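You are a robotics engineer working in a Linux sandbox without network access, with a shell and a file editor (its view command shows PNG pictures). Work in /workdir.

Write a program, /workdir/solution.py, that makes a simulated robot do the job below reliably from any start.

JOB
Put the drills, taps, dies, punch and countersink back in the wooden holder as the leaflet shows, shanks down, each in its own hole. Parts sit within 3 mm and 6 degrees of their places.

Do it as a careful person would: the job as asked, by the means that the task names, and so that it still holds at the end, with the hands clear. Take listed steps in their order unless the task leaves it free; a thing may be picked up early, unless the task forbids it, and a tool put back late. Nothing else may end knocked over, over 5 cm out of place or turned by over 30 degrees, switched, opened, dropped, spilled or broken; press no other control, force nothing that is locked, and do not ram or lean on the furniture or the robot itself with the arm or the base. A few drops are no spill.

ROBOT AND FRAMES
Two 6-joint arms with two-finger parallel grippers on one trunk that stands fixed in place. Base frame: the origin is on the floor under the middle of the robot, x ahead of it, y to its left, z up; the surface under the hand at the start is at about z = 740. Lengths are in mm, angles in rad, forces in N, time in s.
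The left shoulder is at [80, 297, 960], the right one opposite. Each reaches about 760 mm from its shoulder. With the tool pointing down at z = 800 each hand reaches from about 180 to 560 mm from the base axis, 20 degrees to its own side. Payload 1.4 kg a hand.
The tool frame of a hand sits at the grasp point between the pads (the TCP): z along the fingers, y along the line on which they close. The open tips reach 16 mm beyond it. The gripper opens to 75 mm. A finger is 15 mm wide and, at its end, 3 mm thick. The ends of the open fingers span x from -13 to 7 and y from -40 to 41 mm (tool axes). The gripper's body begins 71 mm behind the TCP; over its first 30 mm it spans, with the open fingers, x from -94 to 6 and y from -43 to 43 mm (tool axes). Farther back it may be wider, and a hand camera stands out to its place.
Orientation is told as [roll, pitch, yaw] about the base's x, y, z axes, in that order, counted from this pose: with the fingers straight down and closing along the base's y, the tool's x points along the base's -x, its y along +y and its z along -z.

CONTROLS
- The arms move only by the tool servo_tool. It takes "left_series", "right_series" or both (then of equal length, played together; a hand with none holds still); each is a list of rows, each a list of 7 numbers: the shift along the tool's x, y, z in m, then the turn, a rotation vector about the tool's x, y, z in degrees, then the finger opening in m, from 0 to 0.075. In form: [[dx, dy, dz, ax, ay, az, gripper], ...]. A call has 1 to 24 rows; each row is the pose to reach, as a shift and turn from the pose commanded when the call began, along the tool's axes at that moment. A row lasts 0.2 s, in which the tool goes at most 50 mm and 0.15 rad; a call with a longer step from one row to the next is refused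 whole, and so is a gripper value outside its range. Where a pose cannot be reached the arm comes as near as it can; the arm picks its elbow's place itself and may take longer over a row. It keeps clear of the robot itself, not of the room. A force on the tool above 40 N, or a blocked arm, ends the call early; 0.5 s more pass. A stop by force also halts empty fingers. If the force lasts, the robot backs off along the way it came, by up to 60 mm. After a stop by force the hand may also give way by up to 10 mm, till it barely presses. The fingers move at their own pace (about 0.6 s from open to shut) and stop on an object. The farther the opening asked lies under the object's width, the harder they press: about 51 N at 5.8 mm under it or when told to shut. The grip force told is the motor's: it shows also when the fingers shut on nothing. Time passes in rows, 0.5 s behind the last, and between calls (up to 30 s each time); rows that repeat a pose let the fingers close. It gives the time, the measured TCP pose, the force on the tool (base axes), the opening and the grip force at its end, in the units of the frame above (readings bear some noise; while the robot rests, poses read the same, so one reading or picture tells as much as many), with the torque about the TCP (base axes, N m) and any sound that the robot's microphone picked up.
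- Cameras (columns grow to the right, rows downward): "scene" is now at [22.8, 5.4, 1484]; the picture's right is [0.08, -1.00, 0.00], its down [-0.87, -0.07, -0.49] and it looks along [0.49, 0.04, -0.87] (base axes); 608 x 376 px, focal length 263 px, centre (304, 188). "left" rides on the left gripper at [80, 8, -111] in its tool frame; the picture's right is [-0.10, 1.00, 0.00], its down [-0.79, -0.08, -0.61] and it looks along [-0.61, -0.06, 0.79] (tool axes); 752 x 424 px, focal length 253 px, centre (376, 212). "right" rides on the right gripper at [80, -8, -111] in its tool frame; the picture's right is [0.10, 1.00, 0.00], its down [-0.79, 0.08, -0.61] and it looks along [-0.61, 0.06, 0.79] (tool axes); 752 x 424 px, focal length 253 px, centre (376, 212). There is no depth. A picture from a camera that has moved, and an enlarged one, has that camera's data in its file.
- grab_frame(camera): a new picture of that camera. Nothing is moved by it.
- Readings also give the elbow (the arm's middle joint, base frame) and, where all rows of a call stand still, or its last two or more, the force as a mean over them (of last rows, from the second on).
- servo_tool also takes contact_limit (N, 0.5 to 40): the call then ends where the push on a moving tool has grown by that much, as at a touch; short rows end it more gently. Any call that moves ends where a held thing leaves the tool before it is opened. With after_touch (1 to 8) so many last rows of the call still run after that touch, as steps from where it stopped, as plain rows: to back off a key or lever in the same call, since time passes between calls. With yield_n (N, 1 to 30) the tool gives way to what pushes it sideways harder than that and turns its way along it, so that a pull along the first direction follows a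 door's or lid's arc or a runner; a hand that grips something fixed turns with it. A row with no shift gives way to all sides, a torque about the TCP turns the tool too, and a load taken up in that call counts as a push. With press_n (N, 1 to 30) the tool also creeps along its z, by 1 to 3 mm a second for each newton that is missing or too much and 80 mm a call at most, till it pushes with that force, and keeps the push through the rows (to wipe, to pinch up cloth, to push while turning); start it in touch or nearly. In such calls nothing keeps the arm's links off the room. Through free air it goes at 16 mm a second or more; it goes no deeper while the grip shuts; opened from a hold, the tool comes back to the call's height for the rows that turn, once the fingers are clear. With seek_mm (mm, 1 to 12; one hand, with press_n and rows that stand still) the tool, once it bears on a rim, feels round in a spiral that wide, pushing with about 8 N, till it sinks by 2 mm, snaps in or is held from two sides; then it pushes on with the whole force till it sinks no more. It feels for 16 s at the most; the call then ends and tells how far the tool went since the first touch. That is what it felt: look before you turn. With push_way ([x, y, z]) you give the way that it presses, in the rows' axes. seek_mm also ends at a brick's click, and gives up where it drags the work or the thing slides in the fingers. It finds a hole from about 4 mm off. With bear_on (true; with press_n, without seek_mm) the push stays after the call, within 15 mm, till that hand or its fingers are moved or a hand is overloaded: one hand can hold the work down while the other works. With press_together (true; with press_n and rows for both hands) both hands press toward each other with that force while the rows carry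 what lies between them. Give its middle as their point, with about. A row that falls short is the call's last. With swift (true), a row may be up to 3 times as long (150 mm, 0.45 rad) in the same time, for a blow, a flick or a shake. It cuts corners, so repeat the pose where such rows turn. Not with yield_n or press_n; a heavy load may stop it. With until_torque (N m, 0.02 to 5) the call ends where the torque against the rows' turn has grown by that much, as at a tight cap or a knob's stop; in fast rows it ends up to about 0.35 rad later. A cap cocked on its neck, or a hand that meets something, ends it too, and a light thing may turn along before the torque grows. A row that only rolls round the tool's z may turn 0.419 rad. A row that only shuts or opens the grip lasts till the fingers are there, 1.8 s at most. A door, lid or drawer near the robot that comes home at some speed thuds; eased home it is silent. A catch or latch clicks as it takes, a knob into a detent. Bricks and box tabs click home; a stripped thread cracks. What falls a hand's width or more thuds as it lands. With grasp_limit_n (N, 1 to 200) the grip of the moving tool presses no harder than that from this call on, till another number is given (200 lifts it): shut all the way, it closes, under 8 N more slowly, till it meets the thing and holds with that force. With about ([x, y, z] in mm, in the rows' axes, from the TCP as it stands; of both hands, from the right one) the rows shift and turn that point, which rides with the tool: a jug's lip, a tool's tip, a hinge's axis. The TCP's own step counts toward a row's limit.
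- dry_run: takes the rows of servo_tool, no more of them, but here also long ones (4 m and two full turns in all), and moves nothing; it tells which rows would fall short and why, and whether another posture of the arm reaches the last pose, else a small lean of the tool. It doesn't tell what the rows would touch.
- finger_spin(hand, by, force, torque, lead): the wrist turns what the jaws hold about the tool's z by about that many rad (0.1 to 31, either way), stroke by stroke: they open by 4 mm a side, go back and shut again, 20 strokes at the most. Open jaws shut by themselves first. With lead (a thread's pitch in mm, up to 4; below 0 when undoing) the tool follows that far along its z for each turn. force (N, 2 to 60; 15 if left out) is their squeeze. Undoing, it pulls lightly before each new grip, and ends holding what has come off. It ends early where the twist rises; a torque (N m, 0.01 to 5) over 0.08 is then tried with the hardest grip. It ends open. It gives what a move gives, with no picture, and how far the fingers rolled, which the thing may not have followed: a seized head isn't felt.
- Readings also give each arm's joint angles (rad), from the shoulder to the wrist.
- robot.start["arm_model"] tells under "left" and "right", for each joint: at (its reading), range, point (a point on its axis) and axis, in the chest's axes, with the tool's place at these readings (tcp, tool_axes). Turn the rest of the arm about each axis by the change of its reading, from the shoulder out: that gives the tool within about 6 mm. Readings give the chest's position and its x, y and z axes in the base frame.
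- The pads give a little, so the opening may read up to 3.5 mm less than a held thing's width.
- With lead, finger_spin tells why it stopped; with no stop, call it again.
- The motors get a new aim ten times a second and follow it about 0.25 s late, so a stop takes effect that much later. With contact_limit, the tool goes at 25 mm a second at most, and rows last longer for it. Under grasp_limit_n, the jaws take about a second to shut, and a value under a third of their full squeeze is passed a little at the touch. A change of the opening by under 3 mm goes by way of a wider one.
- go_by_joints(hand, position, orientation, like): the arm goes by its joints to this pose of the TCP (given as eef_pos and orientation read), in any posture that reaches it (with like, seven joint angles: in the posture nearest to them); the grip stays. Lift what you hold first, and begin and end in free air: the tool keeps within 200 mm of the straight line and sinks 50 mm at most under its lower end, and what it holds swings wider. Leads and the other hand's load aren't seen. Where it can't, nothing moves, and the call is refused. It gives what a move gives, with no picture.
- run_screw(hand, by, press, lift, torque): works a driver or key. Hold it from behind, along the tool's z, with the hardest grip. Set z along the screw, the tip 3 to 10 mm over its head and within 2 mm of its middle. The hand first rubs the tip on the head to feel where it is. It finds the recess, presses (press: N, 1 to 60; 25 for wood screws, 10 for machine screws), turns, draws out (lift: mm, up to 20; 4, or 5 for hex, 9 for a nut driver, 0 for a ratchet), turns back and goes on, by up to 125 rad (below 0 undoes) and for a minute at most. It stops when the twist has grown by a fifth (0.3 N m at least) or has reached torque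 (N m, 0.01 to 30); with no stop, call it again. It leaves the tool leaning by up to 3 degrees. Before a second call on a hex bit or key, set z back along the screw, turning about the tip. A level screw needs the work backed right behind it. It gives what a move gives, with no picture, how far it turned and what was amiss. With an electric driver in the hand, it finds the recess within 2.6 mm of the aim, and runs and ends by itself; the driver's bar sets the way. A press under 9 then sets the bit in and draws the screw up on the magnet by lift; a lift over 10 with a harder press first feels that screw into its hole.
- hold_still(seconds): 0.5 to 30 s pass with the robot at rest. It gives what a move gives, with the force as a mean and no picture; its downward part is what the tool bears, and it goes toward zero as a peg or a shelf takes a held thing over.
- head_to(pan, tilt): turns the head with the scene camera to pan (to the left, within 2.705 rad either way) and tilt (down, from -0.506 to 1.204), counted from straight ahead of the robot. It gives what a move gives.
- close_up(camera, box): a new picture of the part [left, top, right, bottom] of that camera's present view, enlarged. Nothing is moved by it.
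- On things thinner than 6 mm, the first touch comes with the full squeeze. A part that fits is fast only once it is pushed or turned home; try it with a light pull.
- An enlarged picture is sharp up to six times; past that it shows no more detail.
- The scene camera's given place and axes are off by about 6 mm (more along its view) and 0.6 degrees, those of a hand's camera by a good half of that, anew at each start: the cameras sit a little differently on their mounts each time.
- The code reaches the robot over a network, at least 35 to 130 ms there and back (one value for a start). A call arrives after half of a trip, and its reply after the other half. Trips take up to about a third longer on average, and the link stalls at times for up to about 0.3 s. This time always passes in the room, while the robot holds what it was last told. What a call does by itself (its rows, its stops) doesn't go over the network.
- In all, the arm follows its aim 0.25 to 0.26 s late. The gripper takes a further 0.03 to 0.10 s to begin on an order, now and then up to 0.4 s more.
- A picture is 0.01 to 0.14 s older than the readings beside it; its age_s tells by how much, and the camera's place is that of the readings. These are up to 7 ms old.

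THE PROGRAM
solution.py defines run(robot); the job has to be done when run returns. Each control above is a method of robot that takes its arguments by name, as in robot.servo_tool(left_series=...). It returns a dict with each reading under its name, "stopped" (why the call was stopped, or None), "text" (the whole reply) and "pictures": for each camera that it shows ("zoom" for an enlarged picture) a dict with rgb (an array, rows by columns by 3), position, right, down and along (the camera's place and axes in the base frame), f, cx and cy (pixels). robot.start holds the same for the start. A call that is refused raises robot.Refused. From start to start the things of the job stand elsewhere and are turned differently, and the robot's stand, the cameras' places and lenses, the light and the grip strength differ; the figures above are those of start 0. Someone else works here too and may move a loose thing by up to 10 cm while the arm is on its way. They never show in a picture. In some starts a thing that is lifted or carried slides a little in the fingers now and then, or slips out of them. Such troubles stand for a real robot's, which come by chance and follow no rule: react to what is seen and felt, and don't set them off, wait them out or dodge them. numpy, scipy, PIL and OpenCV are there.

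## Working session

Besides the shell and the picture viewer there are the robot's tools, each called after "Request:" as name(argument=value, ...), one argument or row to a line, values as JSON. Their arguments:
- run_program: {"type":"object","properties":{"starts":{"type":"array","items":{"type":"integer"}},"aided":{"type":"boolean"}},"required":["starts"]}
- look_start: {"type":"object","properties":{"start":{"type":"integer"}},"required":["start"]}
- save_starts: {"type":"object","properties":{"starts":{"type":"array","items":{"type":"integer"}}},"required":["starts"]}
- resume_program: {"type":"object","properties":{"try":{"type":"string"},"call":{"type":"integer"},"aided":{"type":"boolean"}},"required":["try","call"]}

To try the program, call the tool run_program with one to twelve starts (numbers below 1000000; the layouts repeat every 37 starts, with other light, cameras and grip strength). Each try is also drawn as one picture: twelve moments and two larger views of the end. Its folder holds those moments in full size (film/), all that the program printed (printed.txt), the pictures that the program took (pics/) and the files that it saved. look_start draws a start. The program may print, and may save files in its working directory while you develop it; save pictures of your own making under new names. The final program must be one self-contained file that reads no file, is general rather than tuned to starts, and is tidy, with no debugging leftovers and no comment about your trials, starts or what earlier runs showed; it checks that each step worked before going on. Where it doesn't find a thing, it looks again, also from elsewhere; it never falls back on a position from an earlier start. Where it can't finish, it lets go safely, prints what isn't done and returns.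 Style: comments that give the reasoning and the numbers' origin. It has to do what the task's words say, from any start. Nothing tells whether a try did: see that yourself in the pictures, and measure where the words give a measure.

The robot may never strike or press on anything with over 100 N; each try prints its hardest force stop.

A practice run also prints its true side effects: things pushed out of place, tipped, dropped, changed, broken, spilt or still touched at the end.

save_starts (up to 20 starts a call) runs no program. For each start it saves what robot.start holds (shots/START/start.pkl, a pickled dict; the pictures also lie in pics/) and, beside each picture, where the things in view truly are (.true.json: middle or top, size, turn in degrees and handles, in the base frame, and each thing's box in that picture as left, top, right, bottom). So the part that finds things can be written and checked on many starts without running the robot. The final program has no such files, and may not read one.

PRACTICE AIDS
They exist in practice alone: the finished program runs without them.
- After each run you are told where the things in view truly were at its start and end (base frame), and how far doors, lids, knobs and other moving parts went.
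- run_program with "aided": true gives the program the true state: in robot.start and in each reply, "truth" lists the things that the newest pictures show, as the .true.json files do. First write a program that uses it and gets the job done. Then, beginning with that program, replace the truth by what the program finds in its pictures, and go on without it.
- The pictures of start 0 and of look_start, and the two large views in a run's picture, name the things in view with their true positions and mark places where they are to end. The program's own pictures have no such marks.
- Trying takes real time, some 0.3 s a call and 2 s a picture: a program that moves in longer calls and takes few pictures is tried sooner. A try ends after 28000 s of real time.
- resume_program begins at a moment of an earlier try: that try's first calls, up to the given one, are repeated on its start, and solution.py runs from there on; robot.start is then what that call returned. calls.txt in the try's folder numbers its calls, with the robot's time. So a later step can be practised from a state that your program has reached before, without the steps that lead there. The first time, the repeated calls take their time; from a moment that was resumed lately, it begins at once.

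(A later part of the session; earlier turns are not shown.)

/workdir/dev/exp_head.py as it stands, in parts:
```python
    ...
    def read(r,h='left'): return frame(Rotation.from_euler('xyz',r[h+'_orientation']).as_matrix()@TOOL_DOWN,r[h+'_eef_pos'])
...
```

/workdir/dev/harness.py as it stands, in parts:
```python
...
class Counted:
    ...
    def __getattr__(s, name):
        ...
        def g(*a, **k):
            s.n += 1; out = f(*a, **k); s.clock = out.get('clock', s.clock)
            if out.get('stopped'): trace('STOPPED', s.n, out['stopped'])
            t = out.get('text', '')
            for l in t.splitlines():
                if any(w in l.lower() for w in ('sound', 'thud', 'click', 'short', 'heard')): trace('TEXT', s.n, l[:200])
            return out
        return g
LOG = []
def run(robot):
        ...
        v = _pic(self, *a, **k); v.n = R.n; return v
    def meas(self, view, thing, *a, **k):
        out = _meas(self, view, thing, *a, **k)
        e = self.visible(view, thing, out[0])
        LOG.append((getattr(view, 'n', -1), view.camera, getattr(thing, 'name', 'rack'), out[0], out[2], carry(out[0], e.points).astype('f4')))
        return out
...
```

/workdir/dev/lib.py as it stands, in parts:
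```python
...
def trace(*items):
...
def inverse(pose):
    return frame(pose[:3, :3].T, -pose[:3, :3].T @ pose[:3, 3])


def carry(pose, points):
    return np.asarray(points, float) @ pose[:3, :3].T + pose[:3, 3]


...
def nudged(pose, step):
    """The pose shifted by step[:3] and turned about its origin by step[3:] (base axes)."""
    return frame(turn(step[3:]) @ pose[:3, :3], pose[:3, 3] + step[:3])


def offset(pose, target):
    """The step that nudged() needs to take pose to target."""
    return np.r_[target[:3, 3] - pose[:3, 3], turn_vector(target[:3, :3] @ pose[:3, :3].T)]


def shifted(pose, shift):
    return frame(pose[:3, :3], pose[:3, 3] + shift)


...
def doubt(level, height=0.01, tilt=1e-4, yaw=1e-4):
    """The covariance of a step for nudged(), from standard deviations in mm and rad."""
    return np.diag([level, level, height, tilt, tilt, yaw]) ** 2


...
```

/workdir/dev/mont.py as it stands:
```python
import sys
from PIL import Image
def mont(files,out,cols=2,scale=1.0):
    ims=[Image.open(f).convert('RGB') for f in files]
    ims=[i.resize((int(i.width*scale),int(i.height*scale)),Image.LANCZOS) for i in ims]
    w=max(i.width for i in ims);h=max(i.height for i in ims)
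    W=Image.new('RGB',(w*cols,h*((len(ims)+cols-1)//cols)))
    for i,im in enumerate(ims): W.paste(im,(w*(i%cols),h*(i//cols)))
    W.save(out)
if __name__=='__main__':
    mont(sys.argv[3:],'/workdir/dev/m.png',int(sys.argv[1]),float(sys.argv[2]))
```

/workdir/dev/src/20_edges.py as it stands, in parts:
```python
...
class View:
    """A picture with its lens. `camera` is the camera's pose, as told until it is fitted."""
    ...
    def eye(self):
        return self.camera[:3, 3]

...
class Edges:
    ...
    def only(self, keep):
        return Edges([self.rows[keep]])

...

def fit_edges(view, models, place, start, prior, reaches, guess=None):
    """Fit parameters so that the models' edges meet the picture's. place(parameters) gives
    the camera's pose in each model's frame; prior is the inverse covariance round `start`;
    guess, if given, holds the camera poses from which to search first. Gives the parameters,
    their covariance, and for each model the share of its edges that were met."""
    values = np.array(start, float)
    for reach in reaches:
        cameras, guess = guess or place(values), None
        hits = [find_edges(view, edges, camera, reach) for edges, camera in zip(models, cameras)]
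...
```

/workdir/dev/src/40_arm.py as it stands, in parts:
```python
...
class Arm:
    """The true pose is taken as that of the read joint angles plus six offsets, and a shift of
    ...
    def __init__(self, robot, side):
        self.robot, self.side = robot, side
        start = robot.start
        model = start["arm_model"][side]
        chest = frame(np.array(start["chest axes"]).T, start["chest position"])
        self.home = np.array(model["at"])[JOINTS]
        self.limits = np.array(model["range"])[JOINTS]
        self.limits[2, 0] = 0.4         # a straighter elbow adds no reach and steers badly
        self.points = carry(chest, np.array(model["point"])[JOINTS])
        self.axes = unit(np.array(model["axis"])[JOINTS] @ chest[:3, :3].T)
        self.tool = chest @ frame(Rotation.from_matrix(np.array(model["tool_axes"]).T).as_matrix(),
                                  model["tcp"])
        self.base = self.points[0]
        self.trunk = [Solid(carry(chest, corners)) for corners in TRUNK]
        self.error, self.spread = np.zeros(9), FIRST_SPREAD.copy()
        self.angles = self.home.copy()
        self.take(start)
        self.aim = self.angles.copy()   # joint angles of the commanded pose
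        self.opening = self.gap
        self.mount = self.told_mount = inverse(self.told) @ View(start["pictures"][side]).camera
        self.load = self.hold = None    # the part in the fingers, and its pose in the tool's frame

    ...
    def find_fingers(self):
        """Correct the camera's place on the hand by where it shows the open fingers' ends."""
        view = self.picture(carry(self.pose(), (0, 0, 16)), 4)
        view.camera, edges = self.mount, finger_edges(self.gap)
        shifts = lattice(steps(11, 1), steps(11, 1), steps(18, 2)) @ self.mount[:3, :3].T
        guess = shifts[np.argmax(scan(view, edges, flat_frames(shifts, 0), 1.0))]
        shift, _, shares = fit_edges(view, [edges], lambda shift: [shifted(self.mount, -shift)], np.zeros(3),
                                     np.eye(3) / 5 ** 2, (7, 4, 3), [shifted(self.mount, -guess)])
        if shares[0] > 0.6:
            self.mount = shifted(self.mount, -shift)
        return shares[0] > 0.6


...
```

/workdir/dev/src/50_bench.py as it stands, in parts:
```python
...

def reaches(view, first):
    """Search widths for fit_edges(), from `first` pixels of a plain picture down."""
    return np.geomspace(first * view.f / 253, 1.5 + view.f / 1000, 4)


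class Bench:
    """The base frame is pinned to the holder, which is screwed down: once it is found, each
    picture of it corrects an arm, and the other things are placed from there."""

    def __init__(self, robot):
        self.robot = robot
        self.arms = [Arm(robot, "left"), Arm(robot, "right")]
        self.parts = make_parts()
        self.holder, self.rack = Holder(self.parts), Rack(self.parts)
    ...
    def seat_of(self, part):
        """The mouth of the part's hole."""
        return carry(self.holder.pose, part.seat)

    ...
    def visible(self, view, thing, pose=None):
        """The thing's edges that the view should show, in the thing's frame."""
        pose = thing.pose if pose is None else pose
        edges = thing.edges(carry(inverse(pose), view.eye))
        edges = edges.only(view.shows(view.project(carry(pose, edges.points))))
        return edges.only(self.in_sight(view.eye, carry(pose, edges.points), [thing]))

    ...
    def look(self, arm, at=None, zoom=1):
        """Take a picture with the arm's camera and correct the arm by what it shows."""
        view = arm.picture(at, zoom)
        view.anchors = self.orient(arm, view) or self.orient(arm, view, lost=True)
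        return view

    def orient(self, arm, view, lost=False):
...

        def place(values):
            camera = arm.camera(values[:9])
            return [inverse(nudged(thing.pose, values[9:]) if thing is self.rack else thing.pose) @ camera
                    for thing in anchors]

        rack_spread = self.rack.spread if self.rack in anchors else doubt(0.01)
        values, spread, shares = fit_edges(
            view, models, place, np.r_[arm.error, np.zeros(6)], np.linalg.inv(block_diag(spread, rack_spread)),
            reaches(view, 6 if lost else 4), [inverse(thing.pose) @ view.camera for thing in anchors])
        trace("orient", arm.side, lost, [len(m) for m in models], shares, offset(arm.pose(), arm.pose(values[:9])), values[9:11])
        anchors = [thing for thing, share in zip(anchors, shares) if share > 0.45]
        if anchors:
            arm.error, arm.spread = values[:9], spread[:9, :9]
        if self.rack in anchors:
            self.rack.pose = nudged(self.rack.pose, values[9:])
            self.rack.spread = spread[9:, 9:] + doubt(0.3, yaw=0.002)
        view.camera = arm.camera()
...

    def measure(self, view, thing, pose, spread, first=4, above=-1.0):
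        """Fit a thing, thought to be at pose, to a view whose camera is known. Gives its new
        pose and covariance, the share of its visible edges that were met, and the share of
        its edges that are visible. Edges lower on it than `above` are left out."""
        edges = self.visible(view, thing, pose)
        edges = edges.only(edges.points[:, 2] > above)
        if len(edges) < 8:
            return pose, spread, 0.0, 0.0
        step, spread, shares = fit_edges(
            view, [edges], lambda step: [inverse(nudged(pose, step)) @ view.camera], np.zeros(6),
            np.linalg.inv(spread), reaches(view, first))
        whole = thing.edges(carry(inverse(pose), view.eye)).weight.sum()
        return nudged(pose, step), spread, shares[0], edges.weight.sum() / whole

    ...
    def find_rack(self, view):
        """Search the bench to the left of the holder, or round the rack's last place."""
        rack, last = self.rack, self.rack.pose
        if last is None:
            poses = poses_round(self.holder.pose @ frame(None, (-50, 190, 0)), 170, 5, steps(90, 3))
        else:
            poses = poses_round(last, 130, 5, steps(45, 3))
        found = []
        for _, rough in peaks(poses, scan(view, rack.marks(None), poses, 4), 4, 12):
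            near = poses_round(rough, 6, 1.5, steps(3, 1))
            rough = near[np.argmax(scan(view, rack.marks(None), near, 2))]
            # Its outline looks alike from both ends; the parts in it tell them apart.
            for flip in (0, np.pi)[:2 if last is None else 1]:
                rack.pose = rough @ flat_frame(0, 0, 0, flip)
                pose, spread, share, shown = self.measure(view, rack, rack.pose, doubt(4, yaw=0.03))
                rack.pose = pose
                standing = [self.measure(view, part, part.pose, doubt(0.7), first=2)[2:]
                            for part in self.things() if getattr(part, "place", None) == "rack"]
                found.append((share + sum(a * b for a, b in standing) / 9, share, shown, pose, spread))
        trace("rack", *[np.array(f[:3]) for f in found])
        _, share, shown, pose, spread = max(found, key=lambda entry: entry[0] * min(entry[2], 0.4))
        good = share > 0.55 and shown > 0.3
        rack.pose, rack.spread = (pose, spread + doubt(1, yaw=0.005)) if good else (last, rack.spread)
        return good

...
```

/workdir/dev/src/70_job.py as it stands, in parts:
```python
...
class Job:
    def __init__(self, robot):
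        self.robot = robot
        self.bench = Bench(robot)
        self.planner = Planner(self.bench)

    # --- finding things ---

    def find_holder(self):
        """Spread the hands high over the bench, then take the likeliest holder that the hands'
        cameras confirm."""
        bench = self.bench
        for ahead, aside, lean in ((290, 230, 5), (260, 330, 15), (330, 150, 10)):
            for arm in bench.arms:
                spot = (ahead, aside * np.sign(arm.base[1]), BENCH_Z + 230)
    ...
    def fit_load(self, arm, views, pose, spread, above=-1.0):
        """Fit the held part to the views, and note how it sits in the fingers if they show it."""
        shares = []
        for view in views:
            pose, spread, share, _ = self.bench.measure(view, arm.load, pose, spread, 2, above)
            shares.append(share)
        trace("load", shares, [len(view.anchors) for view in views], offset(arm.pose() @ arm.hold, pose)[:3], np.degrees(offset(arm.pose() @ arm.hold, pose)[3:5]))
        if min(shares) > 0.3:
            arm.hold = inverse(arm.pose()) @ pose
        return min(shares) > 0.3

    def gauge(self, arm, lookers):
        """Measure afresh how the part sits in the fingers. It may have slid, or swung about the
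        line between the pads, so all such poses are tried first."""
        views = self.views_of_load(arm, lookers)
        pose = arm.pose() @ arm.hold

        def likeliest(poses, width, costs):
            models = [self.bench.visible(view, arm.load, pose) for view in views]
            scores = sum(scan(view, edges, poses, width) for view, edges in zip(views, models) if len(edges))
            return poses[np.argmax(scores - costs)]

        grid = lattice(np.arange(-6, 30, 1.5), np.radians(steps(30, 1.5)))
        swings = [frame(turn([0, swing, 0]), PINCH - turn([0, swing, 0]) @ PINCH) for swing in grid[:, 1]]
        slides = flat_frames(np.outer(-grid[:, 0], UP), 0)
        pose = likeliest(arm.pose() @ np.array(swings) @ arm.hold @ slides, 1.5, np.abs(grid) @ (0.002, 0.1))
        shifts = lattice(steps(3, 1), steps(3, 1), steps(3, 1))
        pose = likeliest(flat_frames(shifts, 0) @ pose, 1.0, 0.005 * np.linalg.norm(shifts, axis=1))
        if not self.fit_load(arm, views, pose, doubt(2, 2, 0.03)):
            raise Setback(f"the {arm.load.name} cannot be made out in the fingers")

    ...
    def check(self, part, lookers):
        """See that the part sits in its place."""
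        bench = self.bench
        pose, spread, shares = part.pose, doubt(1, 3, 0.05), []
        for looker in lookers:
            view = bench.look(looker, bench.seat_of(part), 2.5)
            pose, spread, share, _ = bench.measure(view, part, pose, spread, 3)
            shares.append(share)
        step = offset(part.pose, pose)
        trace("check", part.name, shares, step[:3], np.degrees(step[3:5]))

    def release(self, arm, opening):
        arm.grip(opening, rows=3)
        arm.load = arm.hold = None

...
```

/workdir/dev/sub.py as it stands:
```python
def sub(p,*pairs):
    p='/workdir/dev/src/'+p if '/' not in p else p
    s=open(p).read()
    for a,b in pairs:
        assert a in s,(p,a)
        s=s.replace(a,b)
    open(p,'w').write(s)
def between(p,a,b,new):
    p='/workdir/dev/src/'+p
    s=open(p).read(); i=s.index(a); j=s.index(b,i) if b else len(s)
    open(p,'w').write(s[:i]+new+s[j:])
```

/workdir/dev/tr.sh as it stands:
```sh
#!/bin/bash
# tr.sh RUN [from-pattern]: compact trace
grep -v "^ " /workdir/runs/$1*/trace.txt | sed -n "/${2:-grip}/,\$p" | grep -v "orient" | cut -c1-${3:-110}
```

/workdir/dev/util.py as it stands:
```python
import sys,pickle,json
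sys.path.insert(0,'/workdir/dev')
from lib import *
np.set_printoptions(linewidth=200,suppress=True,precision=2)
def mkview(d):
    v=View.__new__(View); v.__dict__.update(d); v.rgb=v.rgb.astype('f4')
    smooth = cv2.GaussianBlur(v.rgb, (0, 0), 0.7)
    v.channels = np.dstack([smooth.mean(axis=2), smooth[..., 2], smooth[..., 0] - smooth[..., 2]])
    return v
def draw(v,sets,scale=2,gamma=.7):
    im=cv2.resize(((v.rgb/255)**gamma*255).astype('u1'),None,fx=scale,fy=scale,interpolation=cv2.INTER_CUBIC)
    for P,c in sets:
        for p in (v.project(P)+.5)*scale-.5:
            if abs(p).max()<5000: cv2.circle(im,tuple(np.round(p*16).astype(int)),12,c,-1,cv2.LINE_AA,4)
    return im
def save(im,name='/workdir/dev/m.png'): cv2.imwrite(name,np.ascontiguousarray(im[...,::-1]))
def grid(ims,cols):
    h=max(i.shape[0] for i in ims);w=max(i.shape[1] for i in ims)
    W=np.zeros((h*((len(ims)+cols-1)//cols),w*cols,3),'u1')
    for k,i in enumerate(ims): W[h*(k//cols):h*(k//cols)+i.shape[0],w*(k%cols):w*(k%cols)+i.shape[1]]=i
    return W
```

```bash
cd /workdir/dev; ./tr.sh 020_start0 "grip M16 tap" | grep -E "check|SETB|sunk|gap|STOP|TEXT" | cut -c1-90 | awk '{printf "%s | ", $0} /check/{print ""}'; for s in 1 3 4; do ./tr.sh 020_start$s | head -9; done
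```

```text
#197 gap M16 tap 14.5 | #211 sunk [-0.11 -0.47 -21.5] [0.2 1.5 4.8] | #215 check M16 tap [0.67 0.58] [-0.34 0.21 0.06] [1 0.46] | 
#224 gap M12 tap 10.5 | #238 sunk [0.38 -0.25 -23.98] [-1.5 0.8 3.3] | #242 check M12 tap [0.81 0.87] [0.04 0.15 0.01] [0.58 0.66] | 
#251 gap M10 tap 8.6 | #263 sunk [0.47 0.17 -23.7] [0.1 0.6 2] | #267 check M10 tap [0.74 0.88] [0.35 0.13 -0.01] [0.22 0.33] | 
#278 gap M8 tap 6.4 | #297 sunk [0.3 -0.36 -23.67] [0.3 0.7 2.9] | #301 check M8 tap [0.61 0.65] [0.21 0.31 0.05] [1.08 0.23] | 
#309 gap countersink 19.1 | #338 sunk [-0.03 -0.66 -23.11] [1.2 0.2 1.4] | #342 check countersink [0.7 0.62] [0.08 -0.07 0.31] [0.52 -0.25] | 
#350 gap M16 die 44.2 | #364 sunk [0.18 0.18 -4.5] [-0.2 0.5 1.8] | #368 check M16 die [0.86 0.78] [0.21 0.25 -0.25] [0.75 -0.38] | 
#377 gap M12 die 36.9 | #391 sunk [0.79 0.52 -3.6] [-1.3 -0.5 2.5] | #395 check M12 die [0.87 0.8] [0.68 -0.05 0.2] [0.12 0.82] | 
#400 SETBACK the M10 die is not where it was | #411 gap M10 die 28.5 | #438 sunk [-0.11 0.78 -3.99] [-1.1 0.1 3.5] | #442 check M10 die [0.88 0.2] [0.39 0.13 -0.52] [-1.22 -1.46] | 
#454 gap M8 die 23.6 | #478 sunk [0.89 0.32 -3.52] [-0.7 -0.2 4.8] | #482 check M8 die [0.85 0.81] [0.69 0.43 -0.05] [0.18 -1.84] | 
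#21 grip 14 mm drill 16 [left [40 -20.25]]
#27 pick miss [0.1 1.73 1.12] [0.18 -0.24 0.46]
#28 gap 14 mm drill 12.9
#37 load [0.76 0.19] [1 1] [1.05 1.55 0.87] [-0.07 0.88]
#37 SETBACK the 14 mm drill cannot be made out in the fingers
#43 load [0.83 0.16] [1 1] [0.91 2.02 1.44] [0.08 1.03]
#43 SETBACK the 14 mm drill cannot be made out in the fingers
#47 load [0.69 0.2] [1 1] [1.37 1.85 0.74] [-0.25 1.21]
#47 SETBACK the 14 mm drill cannot be made out in the fingers
#21 grip 14 mm drill 17 [left [30 22.7]]
#27 pick miss [1.15 -1.19 1.79] [0.27 -0.45 0.14]
#28 gap 14 mm drill 12.9
#36 load [0.94 0.08] [2 1] [2.04 2.18 0.19] [0.06 0.08]
#36 SETBACK the 14 mm drill cannot be made out in the fingers
#40 load [0.96 0.15] [2 1] [1.23 1.46 0.72] [-0.57 0.9]
#40 SETBACK the 14 mm drill cannot be made out in the fingers
#44 load [0.96 0.12] [2 1] [1.46 1.64 0.7] [-0.26 0.6]
#44 SETBACK the 14 mm drill cannot be made out in the fingers
#30 grip 14 mm drill 17 [left [30 -25.54]]
#38 pick miss [-1.29 0.71 1.6] [0.07 -0.15 -0.45]
#39 gap 14 mm drill 12.9
#49 load [0.81 0.11] [1 1] [2.15 1.52 -0.44] [0.74 -0.08]
#49 SETBACK the 14 mm drill cannot be made out in the fingers
#53 load [0.86 0.1] [1 1] [1.55 1.07 -0.27] [0.35 0.5]
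#53 SETBACK the 14 mm drill cannot be made out in the fingers
#57 load [0.86 0.1] [1 1] [2 1.31 -0.44] [0.04 0.7]
#57 SETBACK the 14 mm drill cannot be made out in the fingers
```

```bash
cd /workdir/dev; python3 ov.py 020_start1 1.1 2 36:drill:170 37:drill:170 && cp m.png m0.png && python3 ov.py 020_start3 1.1 2 35:drill:170 36:drill:170 && cp m.png m1.png && python3 mont.py 2 1 m0.png m1.png && echo ok
```

```text
ok
```

View /workdir/dev/m.png

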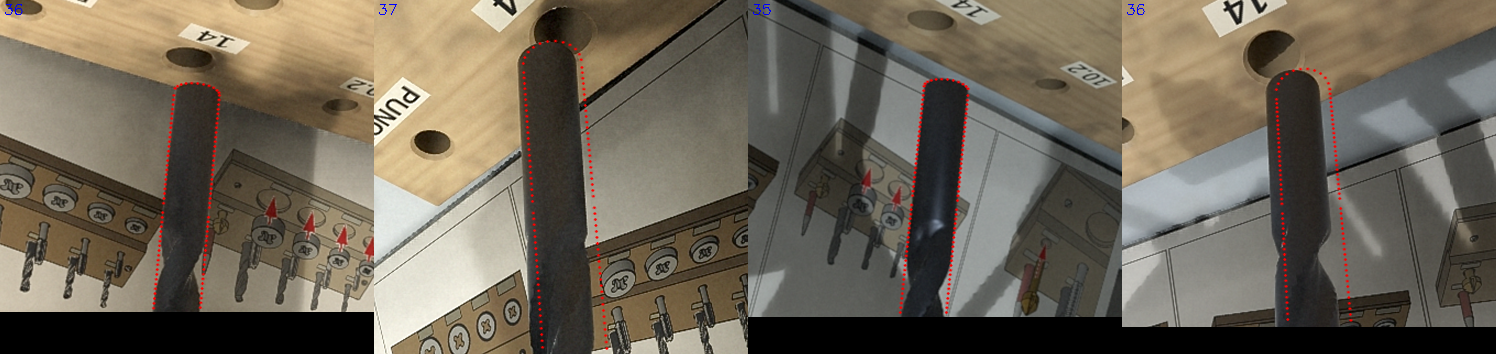

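```bash
cd /workdir/dev && python3 - <<'E'
from sub import *
between('20_edges.py','def fit_edges(',None,'''def fit_edges(sightings, place, start, prior, first, guess=None):
    """Fit parameters so that the edges of each (view, edges) meet the picture's. place(parameters)
    gives the camera's pose in the frame of each; prior is the inverse covariance round `start`.
    The search begins `first` pixels of a plain picture wide, from the cameras `guess` if given.
    Gives the parameters, their covariance, and for each sighting the share of edges met."""
    views, models = zip(*sightings)
    owner = np.concatenate([np.full(len(edges), index) for index, edges in enumerate(models)])
    # Blur makes bright things look a pixel or so too wide: each sighting may swell or shrink.
    count, swell = len(start), np.eye(len(models))[owner]
    start, prior = np.r_[start, np.zeros(len(models))], block_diag(prior, np.eye(len(models)))
    values = start
    for reaches in np.geomspace([first * v.f / 253 for v in views], [1.7 + v.f / 1000 for v in views], 4):
        cameras, guess, reach = guess or place(values[:count]), None, reaches[owner]
        hits = map(find_edges, views, models, cameras, reaches)
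        found, normals, off, weights = (np.concatenate(column) for column in zip(*hits))

        def misses(trial):
            pixels = map(View.project, views, [edges.points for edges in models], place(trial[:count]))
            return np.sum((np.vstack(list(pixels)) - found) * normals, axis=1) + swell @ trial[count:]

        miss = misses(values)
        slopes = np.array([misses(values + 1e-5 * e) - miss for e in np.eye(len(values))]).T / 1e-5
        for _ in range(4):
            robust = weights / (1 + (off / (0.35 * reach)) ** 2) ** 2
            # Neighbouring points err alike, so each counts as good to one pixel only.
            information = prior + slopes.T @ (robust[:, None] * slopes)
            step = -np.linalg.solve(information, slopes.T @ (robust * miss) + prior @ (values - start))
            values = values + step
            off = miss = miss + slopes @ step
    wanted = np.concatenate([edges.weight for edges in models])
    met = np.minimum(2 * weights, wanted) * (np.abs(miss) < 0.5 * reach)
    return values[:count], np.linalg.inv(information)[:count, :count], met @ swell / (wanted @ swell)


''')
sub('40_arm.py',("""fit_edges(view, [edges], lambda shift: [shifted(self.mount, -shift)], np.zeros(3),
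                                     np.eye(3) / 5 ** 2, (7, 4, 3), [shifted(self.mount, -guess)])""",
"""fit_edges([(view, edges)], lambda shift: [shifted(self.mount, -shift)], np.zeros(3),
                                     np.eye(3) / 5 ** 2, 2, [shifted(self.mount, -guess)])"""),
("""        if shares[0] > 0.6:
            self.mount = shifted(self.mount, -shift)
        return shares[0] > 0.6
""","""        trace("fingers", self.side, shift, shares)
        if shares[0] > max(0.5, self.mount_share):
            self.mount, self.mount_share = shifted(self.told_mount, -shift), shares[0]
"""),
("""        \"\"\"Correct the camera's place on the hand by where it shows the open fingers' ends.\"\"\"
""","""        \"\"\"Correct the camera's place on the hand by where it shows the open fingers' ends,
        unless they have shown well before.\"\"\"
        if self.mount_share > 0.75:
            return
"""),
("        self.load = self.hold = None ","        self.mount_share = 0.0\n        self.load = self.hold = None "))
s=open('src/40_arm.py').read(); i=s.index('        view.camera, edges = self.mount'); j=s.index('        trace("fingers"')
s=s[:i]+s[i:j].replace('self.mount','told').replace('        view.camera, edges = told,','        told = self.told_mount\n        view.camera, edges = told,')+s[j:]; open('src/40_arm.py','w').write(s)
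between('50_bench.py','def reaches(','class Bench','')
sub('50_bench.py',("""            view, models, place, np.r_[arm.error, np.zeros(6)], np.linalg.inv(block_diag(spread, rack_spread)),
            reaches(view, 6 if lost else 4), [""","""            [(view, edges) for edges in models], place, np.r_[arm.error, np.zeros(6)],
            np.linalg.inv(block_diag(spread, rack_spread)), 6 if lost else 4,
            ["""),
("self.measure(view, rack,","self.measure([view], rack,"),("self.measure(view, part,","self.measure([view], part,"))
between('50_bench.py','    def measure(','    # --- finding','''    def measure(self, views, thing, pose, spread, first=4, above=-1.0):
        """Fit a thing, thought to be at pose, to views whose cameras are known, leaving out what
        is lower on it than `above`. Gives its new pose and covariance, the share of its visible
        edges that were met (in the worst view), and the share of its edges that are visible."""
        sightings = [(view, self.visible(view, thing, pose)) for view in views]
        sightings = [(view, edges.only(edges.points[:, 2] > above)) for view, edges in sightings]
        sightings = [(view, edges) for view, edges in sightings if len(edges) >= 8]
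        if not sightings:
            return pose, spread, 0.0, 0.0
        step, spread, shares = fit_edges(
            sightings, lambda step: [inverse(nudged(pose, step)) @ view.camera for view, _ in sightings],
            np.zeros(6), np.linalg.inv(spread), first)
        self.shares = shares  # trace
        shown = max(edges.weight.sum() / thing.edges(carry(inverse(pose), view.eye)).weight.sum()
                    for view, edges in sightings)
        return nudged(pose, step), spread, min(shares), shown

''')
between('70_job.py','        shares = []\n        for view in views:','    def gauge(','''        pose, _, share, _ = self.bench.measure(views, arm.load, pose, spread, 2, above)
        trace("load", self.bench.shares, offset(arm.pose() @ arm.hold, pose)[:3], np.degrees(offset(arm.pose() @ arm.hold, pose)[3:5]))
        if share > 0.3:
            arm.hold = inverse(arm.pose()) @ pose
        return share > 0.3

''')
between('70_job.py','        pose, spread, shares = part.pose, doubt(1, 3','    def release(','''        views = [bench.look(looker, bench.seat_of(part), 2.5) for looker in lookers]
        pose, _, share, _ = bench.measure(views, part, part.pose, doubt(1, 3, 0.05), 3)
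        step = offset(part.pose, pose)
        trace("check", part.name, bench.shares, step[:3], np.degrees(step[3:5]))

''')
sub('/workdir/dev/harness.py',("""    def meas(self, view, thing, *a, **k):
        out = _meas(self, view, thing, *a, **k)
        e = self.visible(view, thing, out[0])
        LOG.append(""","""    def meas(self, views, thing, *a, **k):
      out = _meas(self, views, thing, *a, **k)
      for view in views:
        e = self.visible(view, thing, out[0])
        LOG.append("""),("        return out\n    Arm.picture","      return out\n    Arm.picture"))
E
./build.sh dev/harness.py; ./tr.sh 020_start0 "grip M10 die" | head -12; grep -E "^#(39[89]|400) " ../runs/020_start0/trace.txt | cut -c1-120
```

```text
#395 grip M10 die 12.65 [right [30 77.54]]
#400 examine M10 die [-152.93 -282.91 0.02] [0.55 1]
#400 SETBACK the M10 die is not where it was
#403 leaflet 0.66 [111 -60 0]
#403 likely 0.73 [-153 -284 0]
#404 examine M10 die [-151.57 -282.15 -0.22] [0.71 1]
#404 die 0.47
#404 grip M10 die 12.65 [right [30 77.27]]
#407 examine M10 die [-153.06 -282.65 -0.01] [0.7 1]
#407 die 0.16
#410 examine M10 die [-152.71 -282.36 -0.03] [0.74 1]
#410 die 0.13
#399 orient right False [269 186] [0.75 0.57] [2.76 0.33 0.83 0 -0 -0.01] [0.01 -0.04]
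#400 orient right False [174] [0.74] [-0.14 0.17 -0.35 0 -0 0] [0 0]
#400 examine M10 die [-152.93 -282.91 0.02] [0.55 1]
#400 SETBACK the M10 die is not where it was
```

Request:
run_program(
  starts=[1,3,4],
)

```text
start 1: the program ran to its end; ended at 180 s after 222 calls; force stops 0; side effects: taps tap12 is still touched; picture: runs/021_start1/film.png
truly, at the start (base frame, mm): smallest twist drill middle [456.0, 143.0, 782.0], turned -100.0 degrees; smallest thread tap middle [377.0, 200.0, 773.0], turned -60.0 degrees; small twist drill middle [370.0, 158.0, 784.0], turned -20.0 degrees; small thread tap middle [464.0, 184.0, 780.0], turned 20.0 degrees; large twist drill middle [507.0, 176.0, 789.0], turned 60.0 degrees; large thread tap middle [500.0, 135.0, 782.0], turned 100.0 degrees; largest twist drill middle [334.0, 207.0, 798.0], turned 140.0 degrees; largest thread tap middle [413.0, 150.0, 785.0], turned 180.0 degrees; red dot punch middle [420.0, 192.0, 789.0], turned -140.0 degrees; gold countersink middle [371.0, 298.0, 767.0], turned 131.0 degrees; smallest thread die middle [383.0, -20.0, 744.0], turned 73.0 degrees; small thread die middle [545.0, -213.0, 745.0], turned 22.0 degrees; large thread die middle [518.0, -280.0, 747.0], turned 86.0 degrees; largest thread die middle [371.0, -174.0, 749.0], turned -91.0 degrees; white wash rack middle [417.0, 171.0, 752.0], turned -100.0 degrees; door lever middle [139.0, 472.0, 1021.0], turned to -0.0 degrees (shut 0.0, open 40.0)
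truly, at the end (base frame, mm): smallest twist drill middle [542.0, 83.0, 785.0], turned -103.0 degrees; smallest thread tap middle [377.0, 200.0, 773.0], turned -60.0 degrees; small twist drill middle [542.0, 37.0, 787.0], turned -22.0 degrees; small thread tap middle [463.0, 184.0, 780.0], turned 20.0 degrees; large twist drill middle [542.0, -14.0, 792.0], turned 43.0 degrees; large thread tap middle [501.0, -15.0, 785.0], turned 97.0 degrees; largest twist drill middle [542.0, -73.0, 802.0], turned 122.0 degrees; largest thread tap middle [500.0, -72.0, 788.0], turned 173.0 degrees; red dot punch middle [542.0, -126.0, 792.0], turned -155.0 degrees; gold countersink middle [371.0, 298.0, 767.0], turned 131.0 degrees; smallest thread die middle [383.0, -20.0, 744.0], turned 73.0 degrees; small thread die middle [545.0, -213.0, 745.0], turned 22.0 degrees; large thread die middle [518.0, -280.0, 747.0], turned 86.0 degrees; largest thread die middle [371.0, -174.0, 749.0], turned -91.0 degrees; leaflet middle [647.0, -43.0, 887.0], turned -88.0 degrees; white wash rack middle [416.0, 171.0, 752.0], turned -100.0 degrees
truly, parts that move: door lever turns from 0 (shut) to 40 (open) degrees: -0 at the start, -0 to -0 on the way, -0 at the end
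EXC Refused('row 1 steps farther than a row can; nothing moved')
calls 222 clock 180 real 312 seated 6 setbacks 0 lost 0

start 3: the program ran to its end; ended at 225 s after 285 calls; force stops 0; side effects: taps tap10 is still touched; picture: runs/021_start3/film.png
truly, at the start (base frame, mm): smallest twist drill middle [505.0, 382.0, 782.0], turned -104.0 degrees; smallest thread tap middle [429.0, 444.0, 773.0], turned -64.0 degrees; small twist drill middle [419.0, 403.0, 784.0], turned -24.0 degrees; small thread tap middle [515.0, 423.0, 780.0], turned 16.0 degrees; large twist drill middle [557.0, 413.0, 789.0], turned 56.0 degrees; large thread tap middle [547.0, 372.0, 782.0], turned 96.0 degrees; largest twist drill middle [386.0, 454.0, 798.0], turned 136.0 degrees; largest thread tap middle [462.0, 393.0, 785.0], turned 176.0 degrees; red dot punch middle [472.0, 434.0, 789.0], turned -144.0 degrees; gold countersink middle [313.0, 116.0, 767.0], turned 157.0 degrees; smallest thread die middle [554.0, -145.0, 744.0], turned 49.0 degrees; small thread die middle [462.0, -8.0, 745.0], turned 38.0 degrees; large thread die middle [385.0, 146.0, 747.0], turned 59.0 degrees; largest thread die middle [372.0, -14.0, 749.0], turned 11.0 degrees; pin link middle [345.0, -228.0, 760.0], turned -83.0 degrees; pin link middle [413.0, -234.0, 760.0], turned -95.0 degrees
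truly, at the end (base frame, mm): smallest twist drill middle [542.0, 283.0, 785.0], turned -115.0 degrees; smallest thread tap middle [428.0, 444.0, 773.0], turned -64.0 degrees; small twist drill middle [542.0, 238.0, 787.0], turned -47.0 degrees; small thread tap middle [519.0, 234.0, 807.0], turned -6.0 degrees; large twist drill middle [542.0, 186.0, 792.0], turned 31.0 degrees; large thread tap middle [500.0, 186.0, 785.0], turned 74.0 degrees; largest twist drill middle [542.0, 127.0, 802.0], turned 92.0 degrees; largest thread tap middle [501.0, 128.0, 788.0], turned 142.0 degrees; red dot punch middle [542.0, 74.0, 792.0], turned -175.0 degrees; gold countersink middle [313.0, 116.0, 767.0], turned 157.0 degrees; smallest thread die middle [554.0, -145.0, 744.0], turned 49.0 degrees; small thread die middle [462.0, -8.0, 745.0], turned 38.0 degrees; large thread die middle [385.0, 146.0, 747.0], turned 59.0 degrees; largest thread die middle [372.0, -14.0, 749.0], turned 11.0 degrees; leaflet middle [678.0, 140.0, 887.0], turned -92.0 degrees; white wash rack middle [466.0, 413.0, 752.0], turned -104.0 degrees
EXC Refused('row 1 steps farther than a row can; nothing moved')
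calls 285 clock 224 real 363 seated 7 setbacks 0 lost 0

start 4: the program ran to its end; ended at 319 s after 380 calls; force stops 0; side effects: none; picture: runs/021_start4/film.png
truly, at the start (base frame, mm): smallest twist drill middle [397.0, 244.0, 782.0], turned -54.0 degrees; smallest thread tap middle [301.0, 226.0, 773.0], turned -14.0 degrees; small twist drill middle [326.0, 192.0, 784.0], turned 26.0 degrees; small thread tap middle [373.0, 278.0, 780.0], turned 66.0 degrees; large twist drill middle [408.0, 304.0, 789.0], turned 106.0 degrees; large thread tap middle [433.0, 270.0, 782.0], turned 146.0 degrees; largest twist drill middle [266.0, 200.0, 798.0], turned -174.0 degrees; largest thread tap middle [362.0, 218.0, 785.0], turned -134.0 degrees; red dot punch middle [337.0, 252.0, 789.0], turned -94.0 degrees; gold countersink middle [205.0, 201.0, 767.0], turned -40.0 degrees; smallest thread die middle [277.0, -27.0, 744.0], turned -96.0 degrees; small thread die middle [422.0, -141.0, 745.0], turned 82.0 degrees; large thread die middle [246.0, 48.0, 747.0], turned -156.0 degrees; largest thread die middle [356.0, -125.0, 749.0], turned -116.0 degrees; door lever middle [39.0, 522.0, 1021.0], turned to -0.0 degrees (shut 0.0, open 40.0); leaflet middle [545.0, 60.0, 887.0], turned -89.0 degrees
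truly, at the end (base frame, mm): smallest twist drill middle [443.0, 134.0, 785.0], turned -47.0 degrees; small twist drill middle [442.0, 88.0, 787.0], turned 20.0 degrees; small thread tap middle [400.0, 88.0, 783.0], turned 40.0 degrees; large twist drill middle [442.0, 36.0, 792.0], turned 71.0 degrees; large thread tap middle [400.0, 36.0, 785.0], turned 113.0 degrees; largest twist drill middle [442.0, -22.0, 802.0], turned 171.0 degrees; largest thread tap middle [400.0, -23.0, 788.0], turned -152.0 degrees; red dot punch middle [442.0, -76.0, 792.0], turned -98.0 degrees; gold countersink middle [205.0, 201.0, 767.0], turned -40.0 degrees; smallest thread die middle [277.0, -27.0, 744.0], turned -96.0 degrees; small thread die middle [422.0, -141.0, 745.0], turned 82.0 degrees; large thread die middle [246.0, 48.0, 747.0], turned -156.0 degrees; largest thread die middle [356.0, -125.0, 749.0], turned -116.0 degrees; white wash rack middle [349.0, 235.0, 752.0], turned -54.0 degrees; pin link middle [245.0, -378.0, 760.0], turned -83.0 degrees; pin link middle [313.0, -384.0, 760.0], turned -95.0 degrees
truly, parts that move: door lever turns from 0 (shut) to 40 (open) degrees: -0 at the start, -0 to -0 on the way, -0 at the end
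EXC Setback('giving up')
calls 380 clock 319 real 478 seated 9 setbacks 5 lost 0
```

```bash
cd /workdir/dev
./tr.sh 021_start1 "grip M12 tap" | tail -14; grep -A30 Traceback ../runs/021_start1/trace.txt | grep -E "^  File" | sed 's/.*line//' | tr '\n' ' '; echo; ./tr.sh 021_start3 "grip M10 tap" | tail -22; grep -A30 Traceback ../runs/021_start3/trace.txt | grep -E "^  File" | sed 's/.*line//' | tr '\n' ' '; echo; ./tr.sh 021_start4 "grip countersink" | head -8
```

```text
#202 grip M12 tap 17 [left [30 -21.49]]
#209 pick miss [0.42 0.92 2.52] [-0.1 -0.21 0.08]
#210 gap M12 tap 10.6
#216 load [0.7 0.57] [1.44 0.14 4.9] [0.12 -1.15]
#219 load [0.59 0.57] [0.33 -0.38 -0] [0.07 0.12]
#219 hover miss [0.17 0.18 4.02]
#221 sunk [3.13 -1.99 -1.01] [2.9 -0.7 11.5]
Traceback (most recent call last):
Refused: row 1 steps farther than a row can; nothing moved

 1635, in run  1599, in run  1595, in work  1584, in put_back  1536, in insert  1335, in move  778, in move  760, in play  1610, in g  67, in call 
#254 grip M10 tap 17 [left [30 13.21]]
#262 pick miss [-0.52 0.43 0.28] [-0.19 -0.34 -0.25]
#263 gap M10 tap 8.4
#270 load [0.97 0.86] [0.04 0.22 1.5] [-0.01 -0.35]
#273 load [0.8 0.89] [-0.24 0.02 0] [-0 0.14]
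#273 hover miss [-3.72 0.48 0.05]
#276 load [0.9 0.8] [-0.02 -0.01 0] [0.01 0.13]
#276 hover miss [-2.19 1.35 1.22]
#279 load [0.88 0.79] [-0.13 0.04 0] [0.02 0.11]
#279 hover miss [-1.19 0.97 3.89]
#282 load [0.82 0.83] [0.01 0.01 0] [0.13 0.04]
#282 hover miss [0.46 -1.19 3.28]
#284 sunk [21.84 -4.48 0.16] [-4.2 0.8 8.9]
Traceback (most recent call last):
Refused: row 1 steps farther than a row can; nothing moved

 1635, in run  1599, in run  1595, in work  1584, in put_back  1536, in insert  1335, in move  778, in move  760, in play  1610, in g  67, in call 
#306 grip countersink 12.41 [left [10 -2.34]]
#312 examine countersink [-193.36 64.3 0] [0 1]
#312 SETBACK the countersink is not where it was
#316 leaflet 1.04 [111 -72 0]
#316 likely 0.54 [90 -287 0]
#317 examine countersink [89.79 -291.48 -0] [0.21 0.23]
#317 likely 0.52 [81 -269 0]
#318 examine countersink [72.67 -260.36 -0.01] [0.29 0.17]
```

```bash
cd /workdir; ls dev dev/src; wc -l dev/src/*.py
```

```text
dev:
__pycache__
ba0.py
ba1.py
ba2.py
build.sh
cams.py
exp1.py
exp2.py
exp3.py
exp4.py
exp_head.py
find0.py
grip0.py
harness.py
holders.json
holders2.json
id0.py
id1.py
kin0.py
layouts.py
lib.py
log22.pkl
log22b.pkl
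m.png
m0.png
m1.png
m2.png
meas1.py
meas2.py
meas3.py
mont.py
old_20_things.py
old_30_edges.py
ov.py
reach1.py
rect1.py
src
sub.py
t1.py
t10.py
t11.py
t12.py
t13.py
t14.py
t2.py
t3.py
t4.py
t5.py
t6.py
t7.py
t8.py
t9.py
tr.sh
util.py

dev/src:
05_trace.py
10_geometry.py
20_edges.py
30_things.py
40_arm.py
50_bench.py
60_moves.py
70_job.py
   15 dev/src/05_trace.py
  120 dev/src/10_geometry.py
  190 dev/src/20_edges.py
  292 dev/src/30_things.py
  215 dev/src/40_arm.py
  259 dev/src/50_bench.py
  245 dev/src/60_moves.py
  263 dev/src/70_job.py
 1599 total
```

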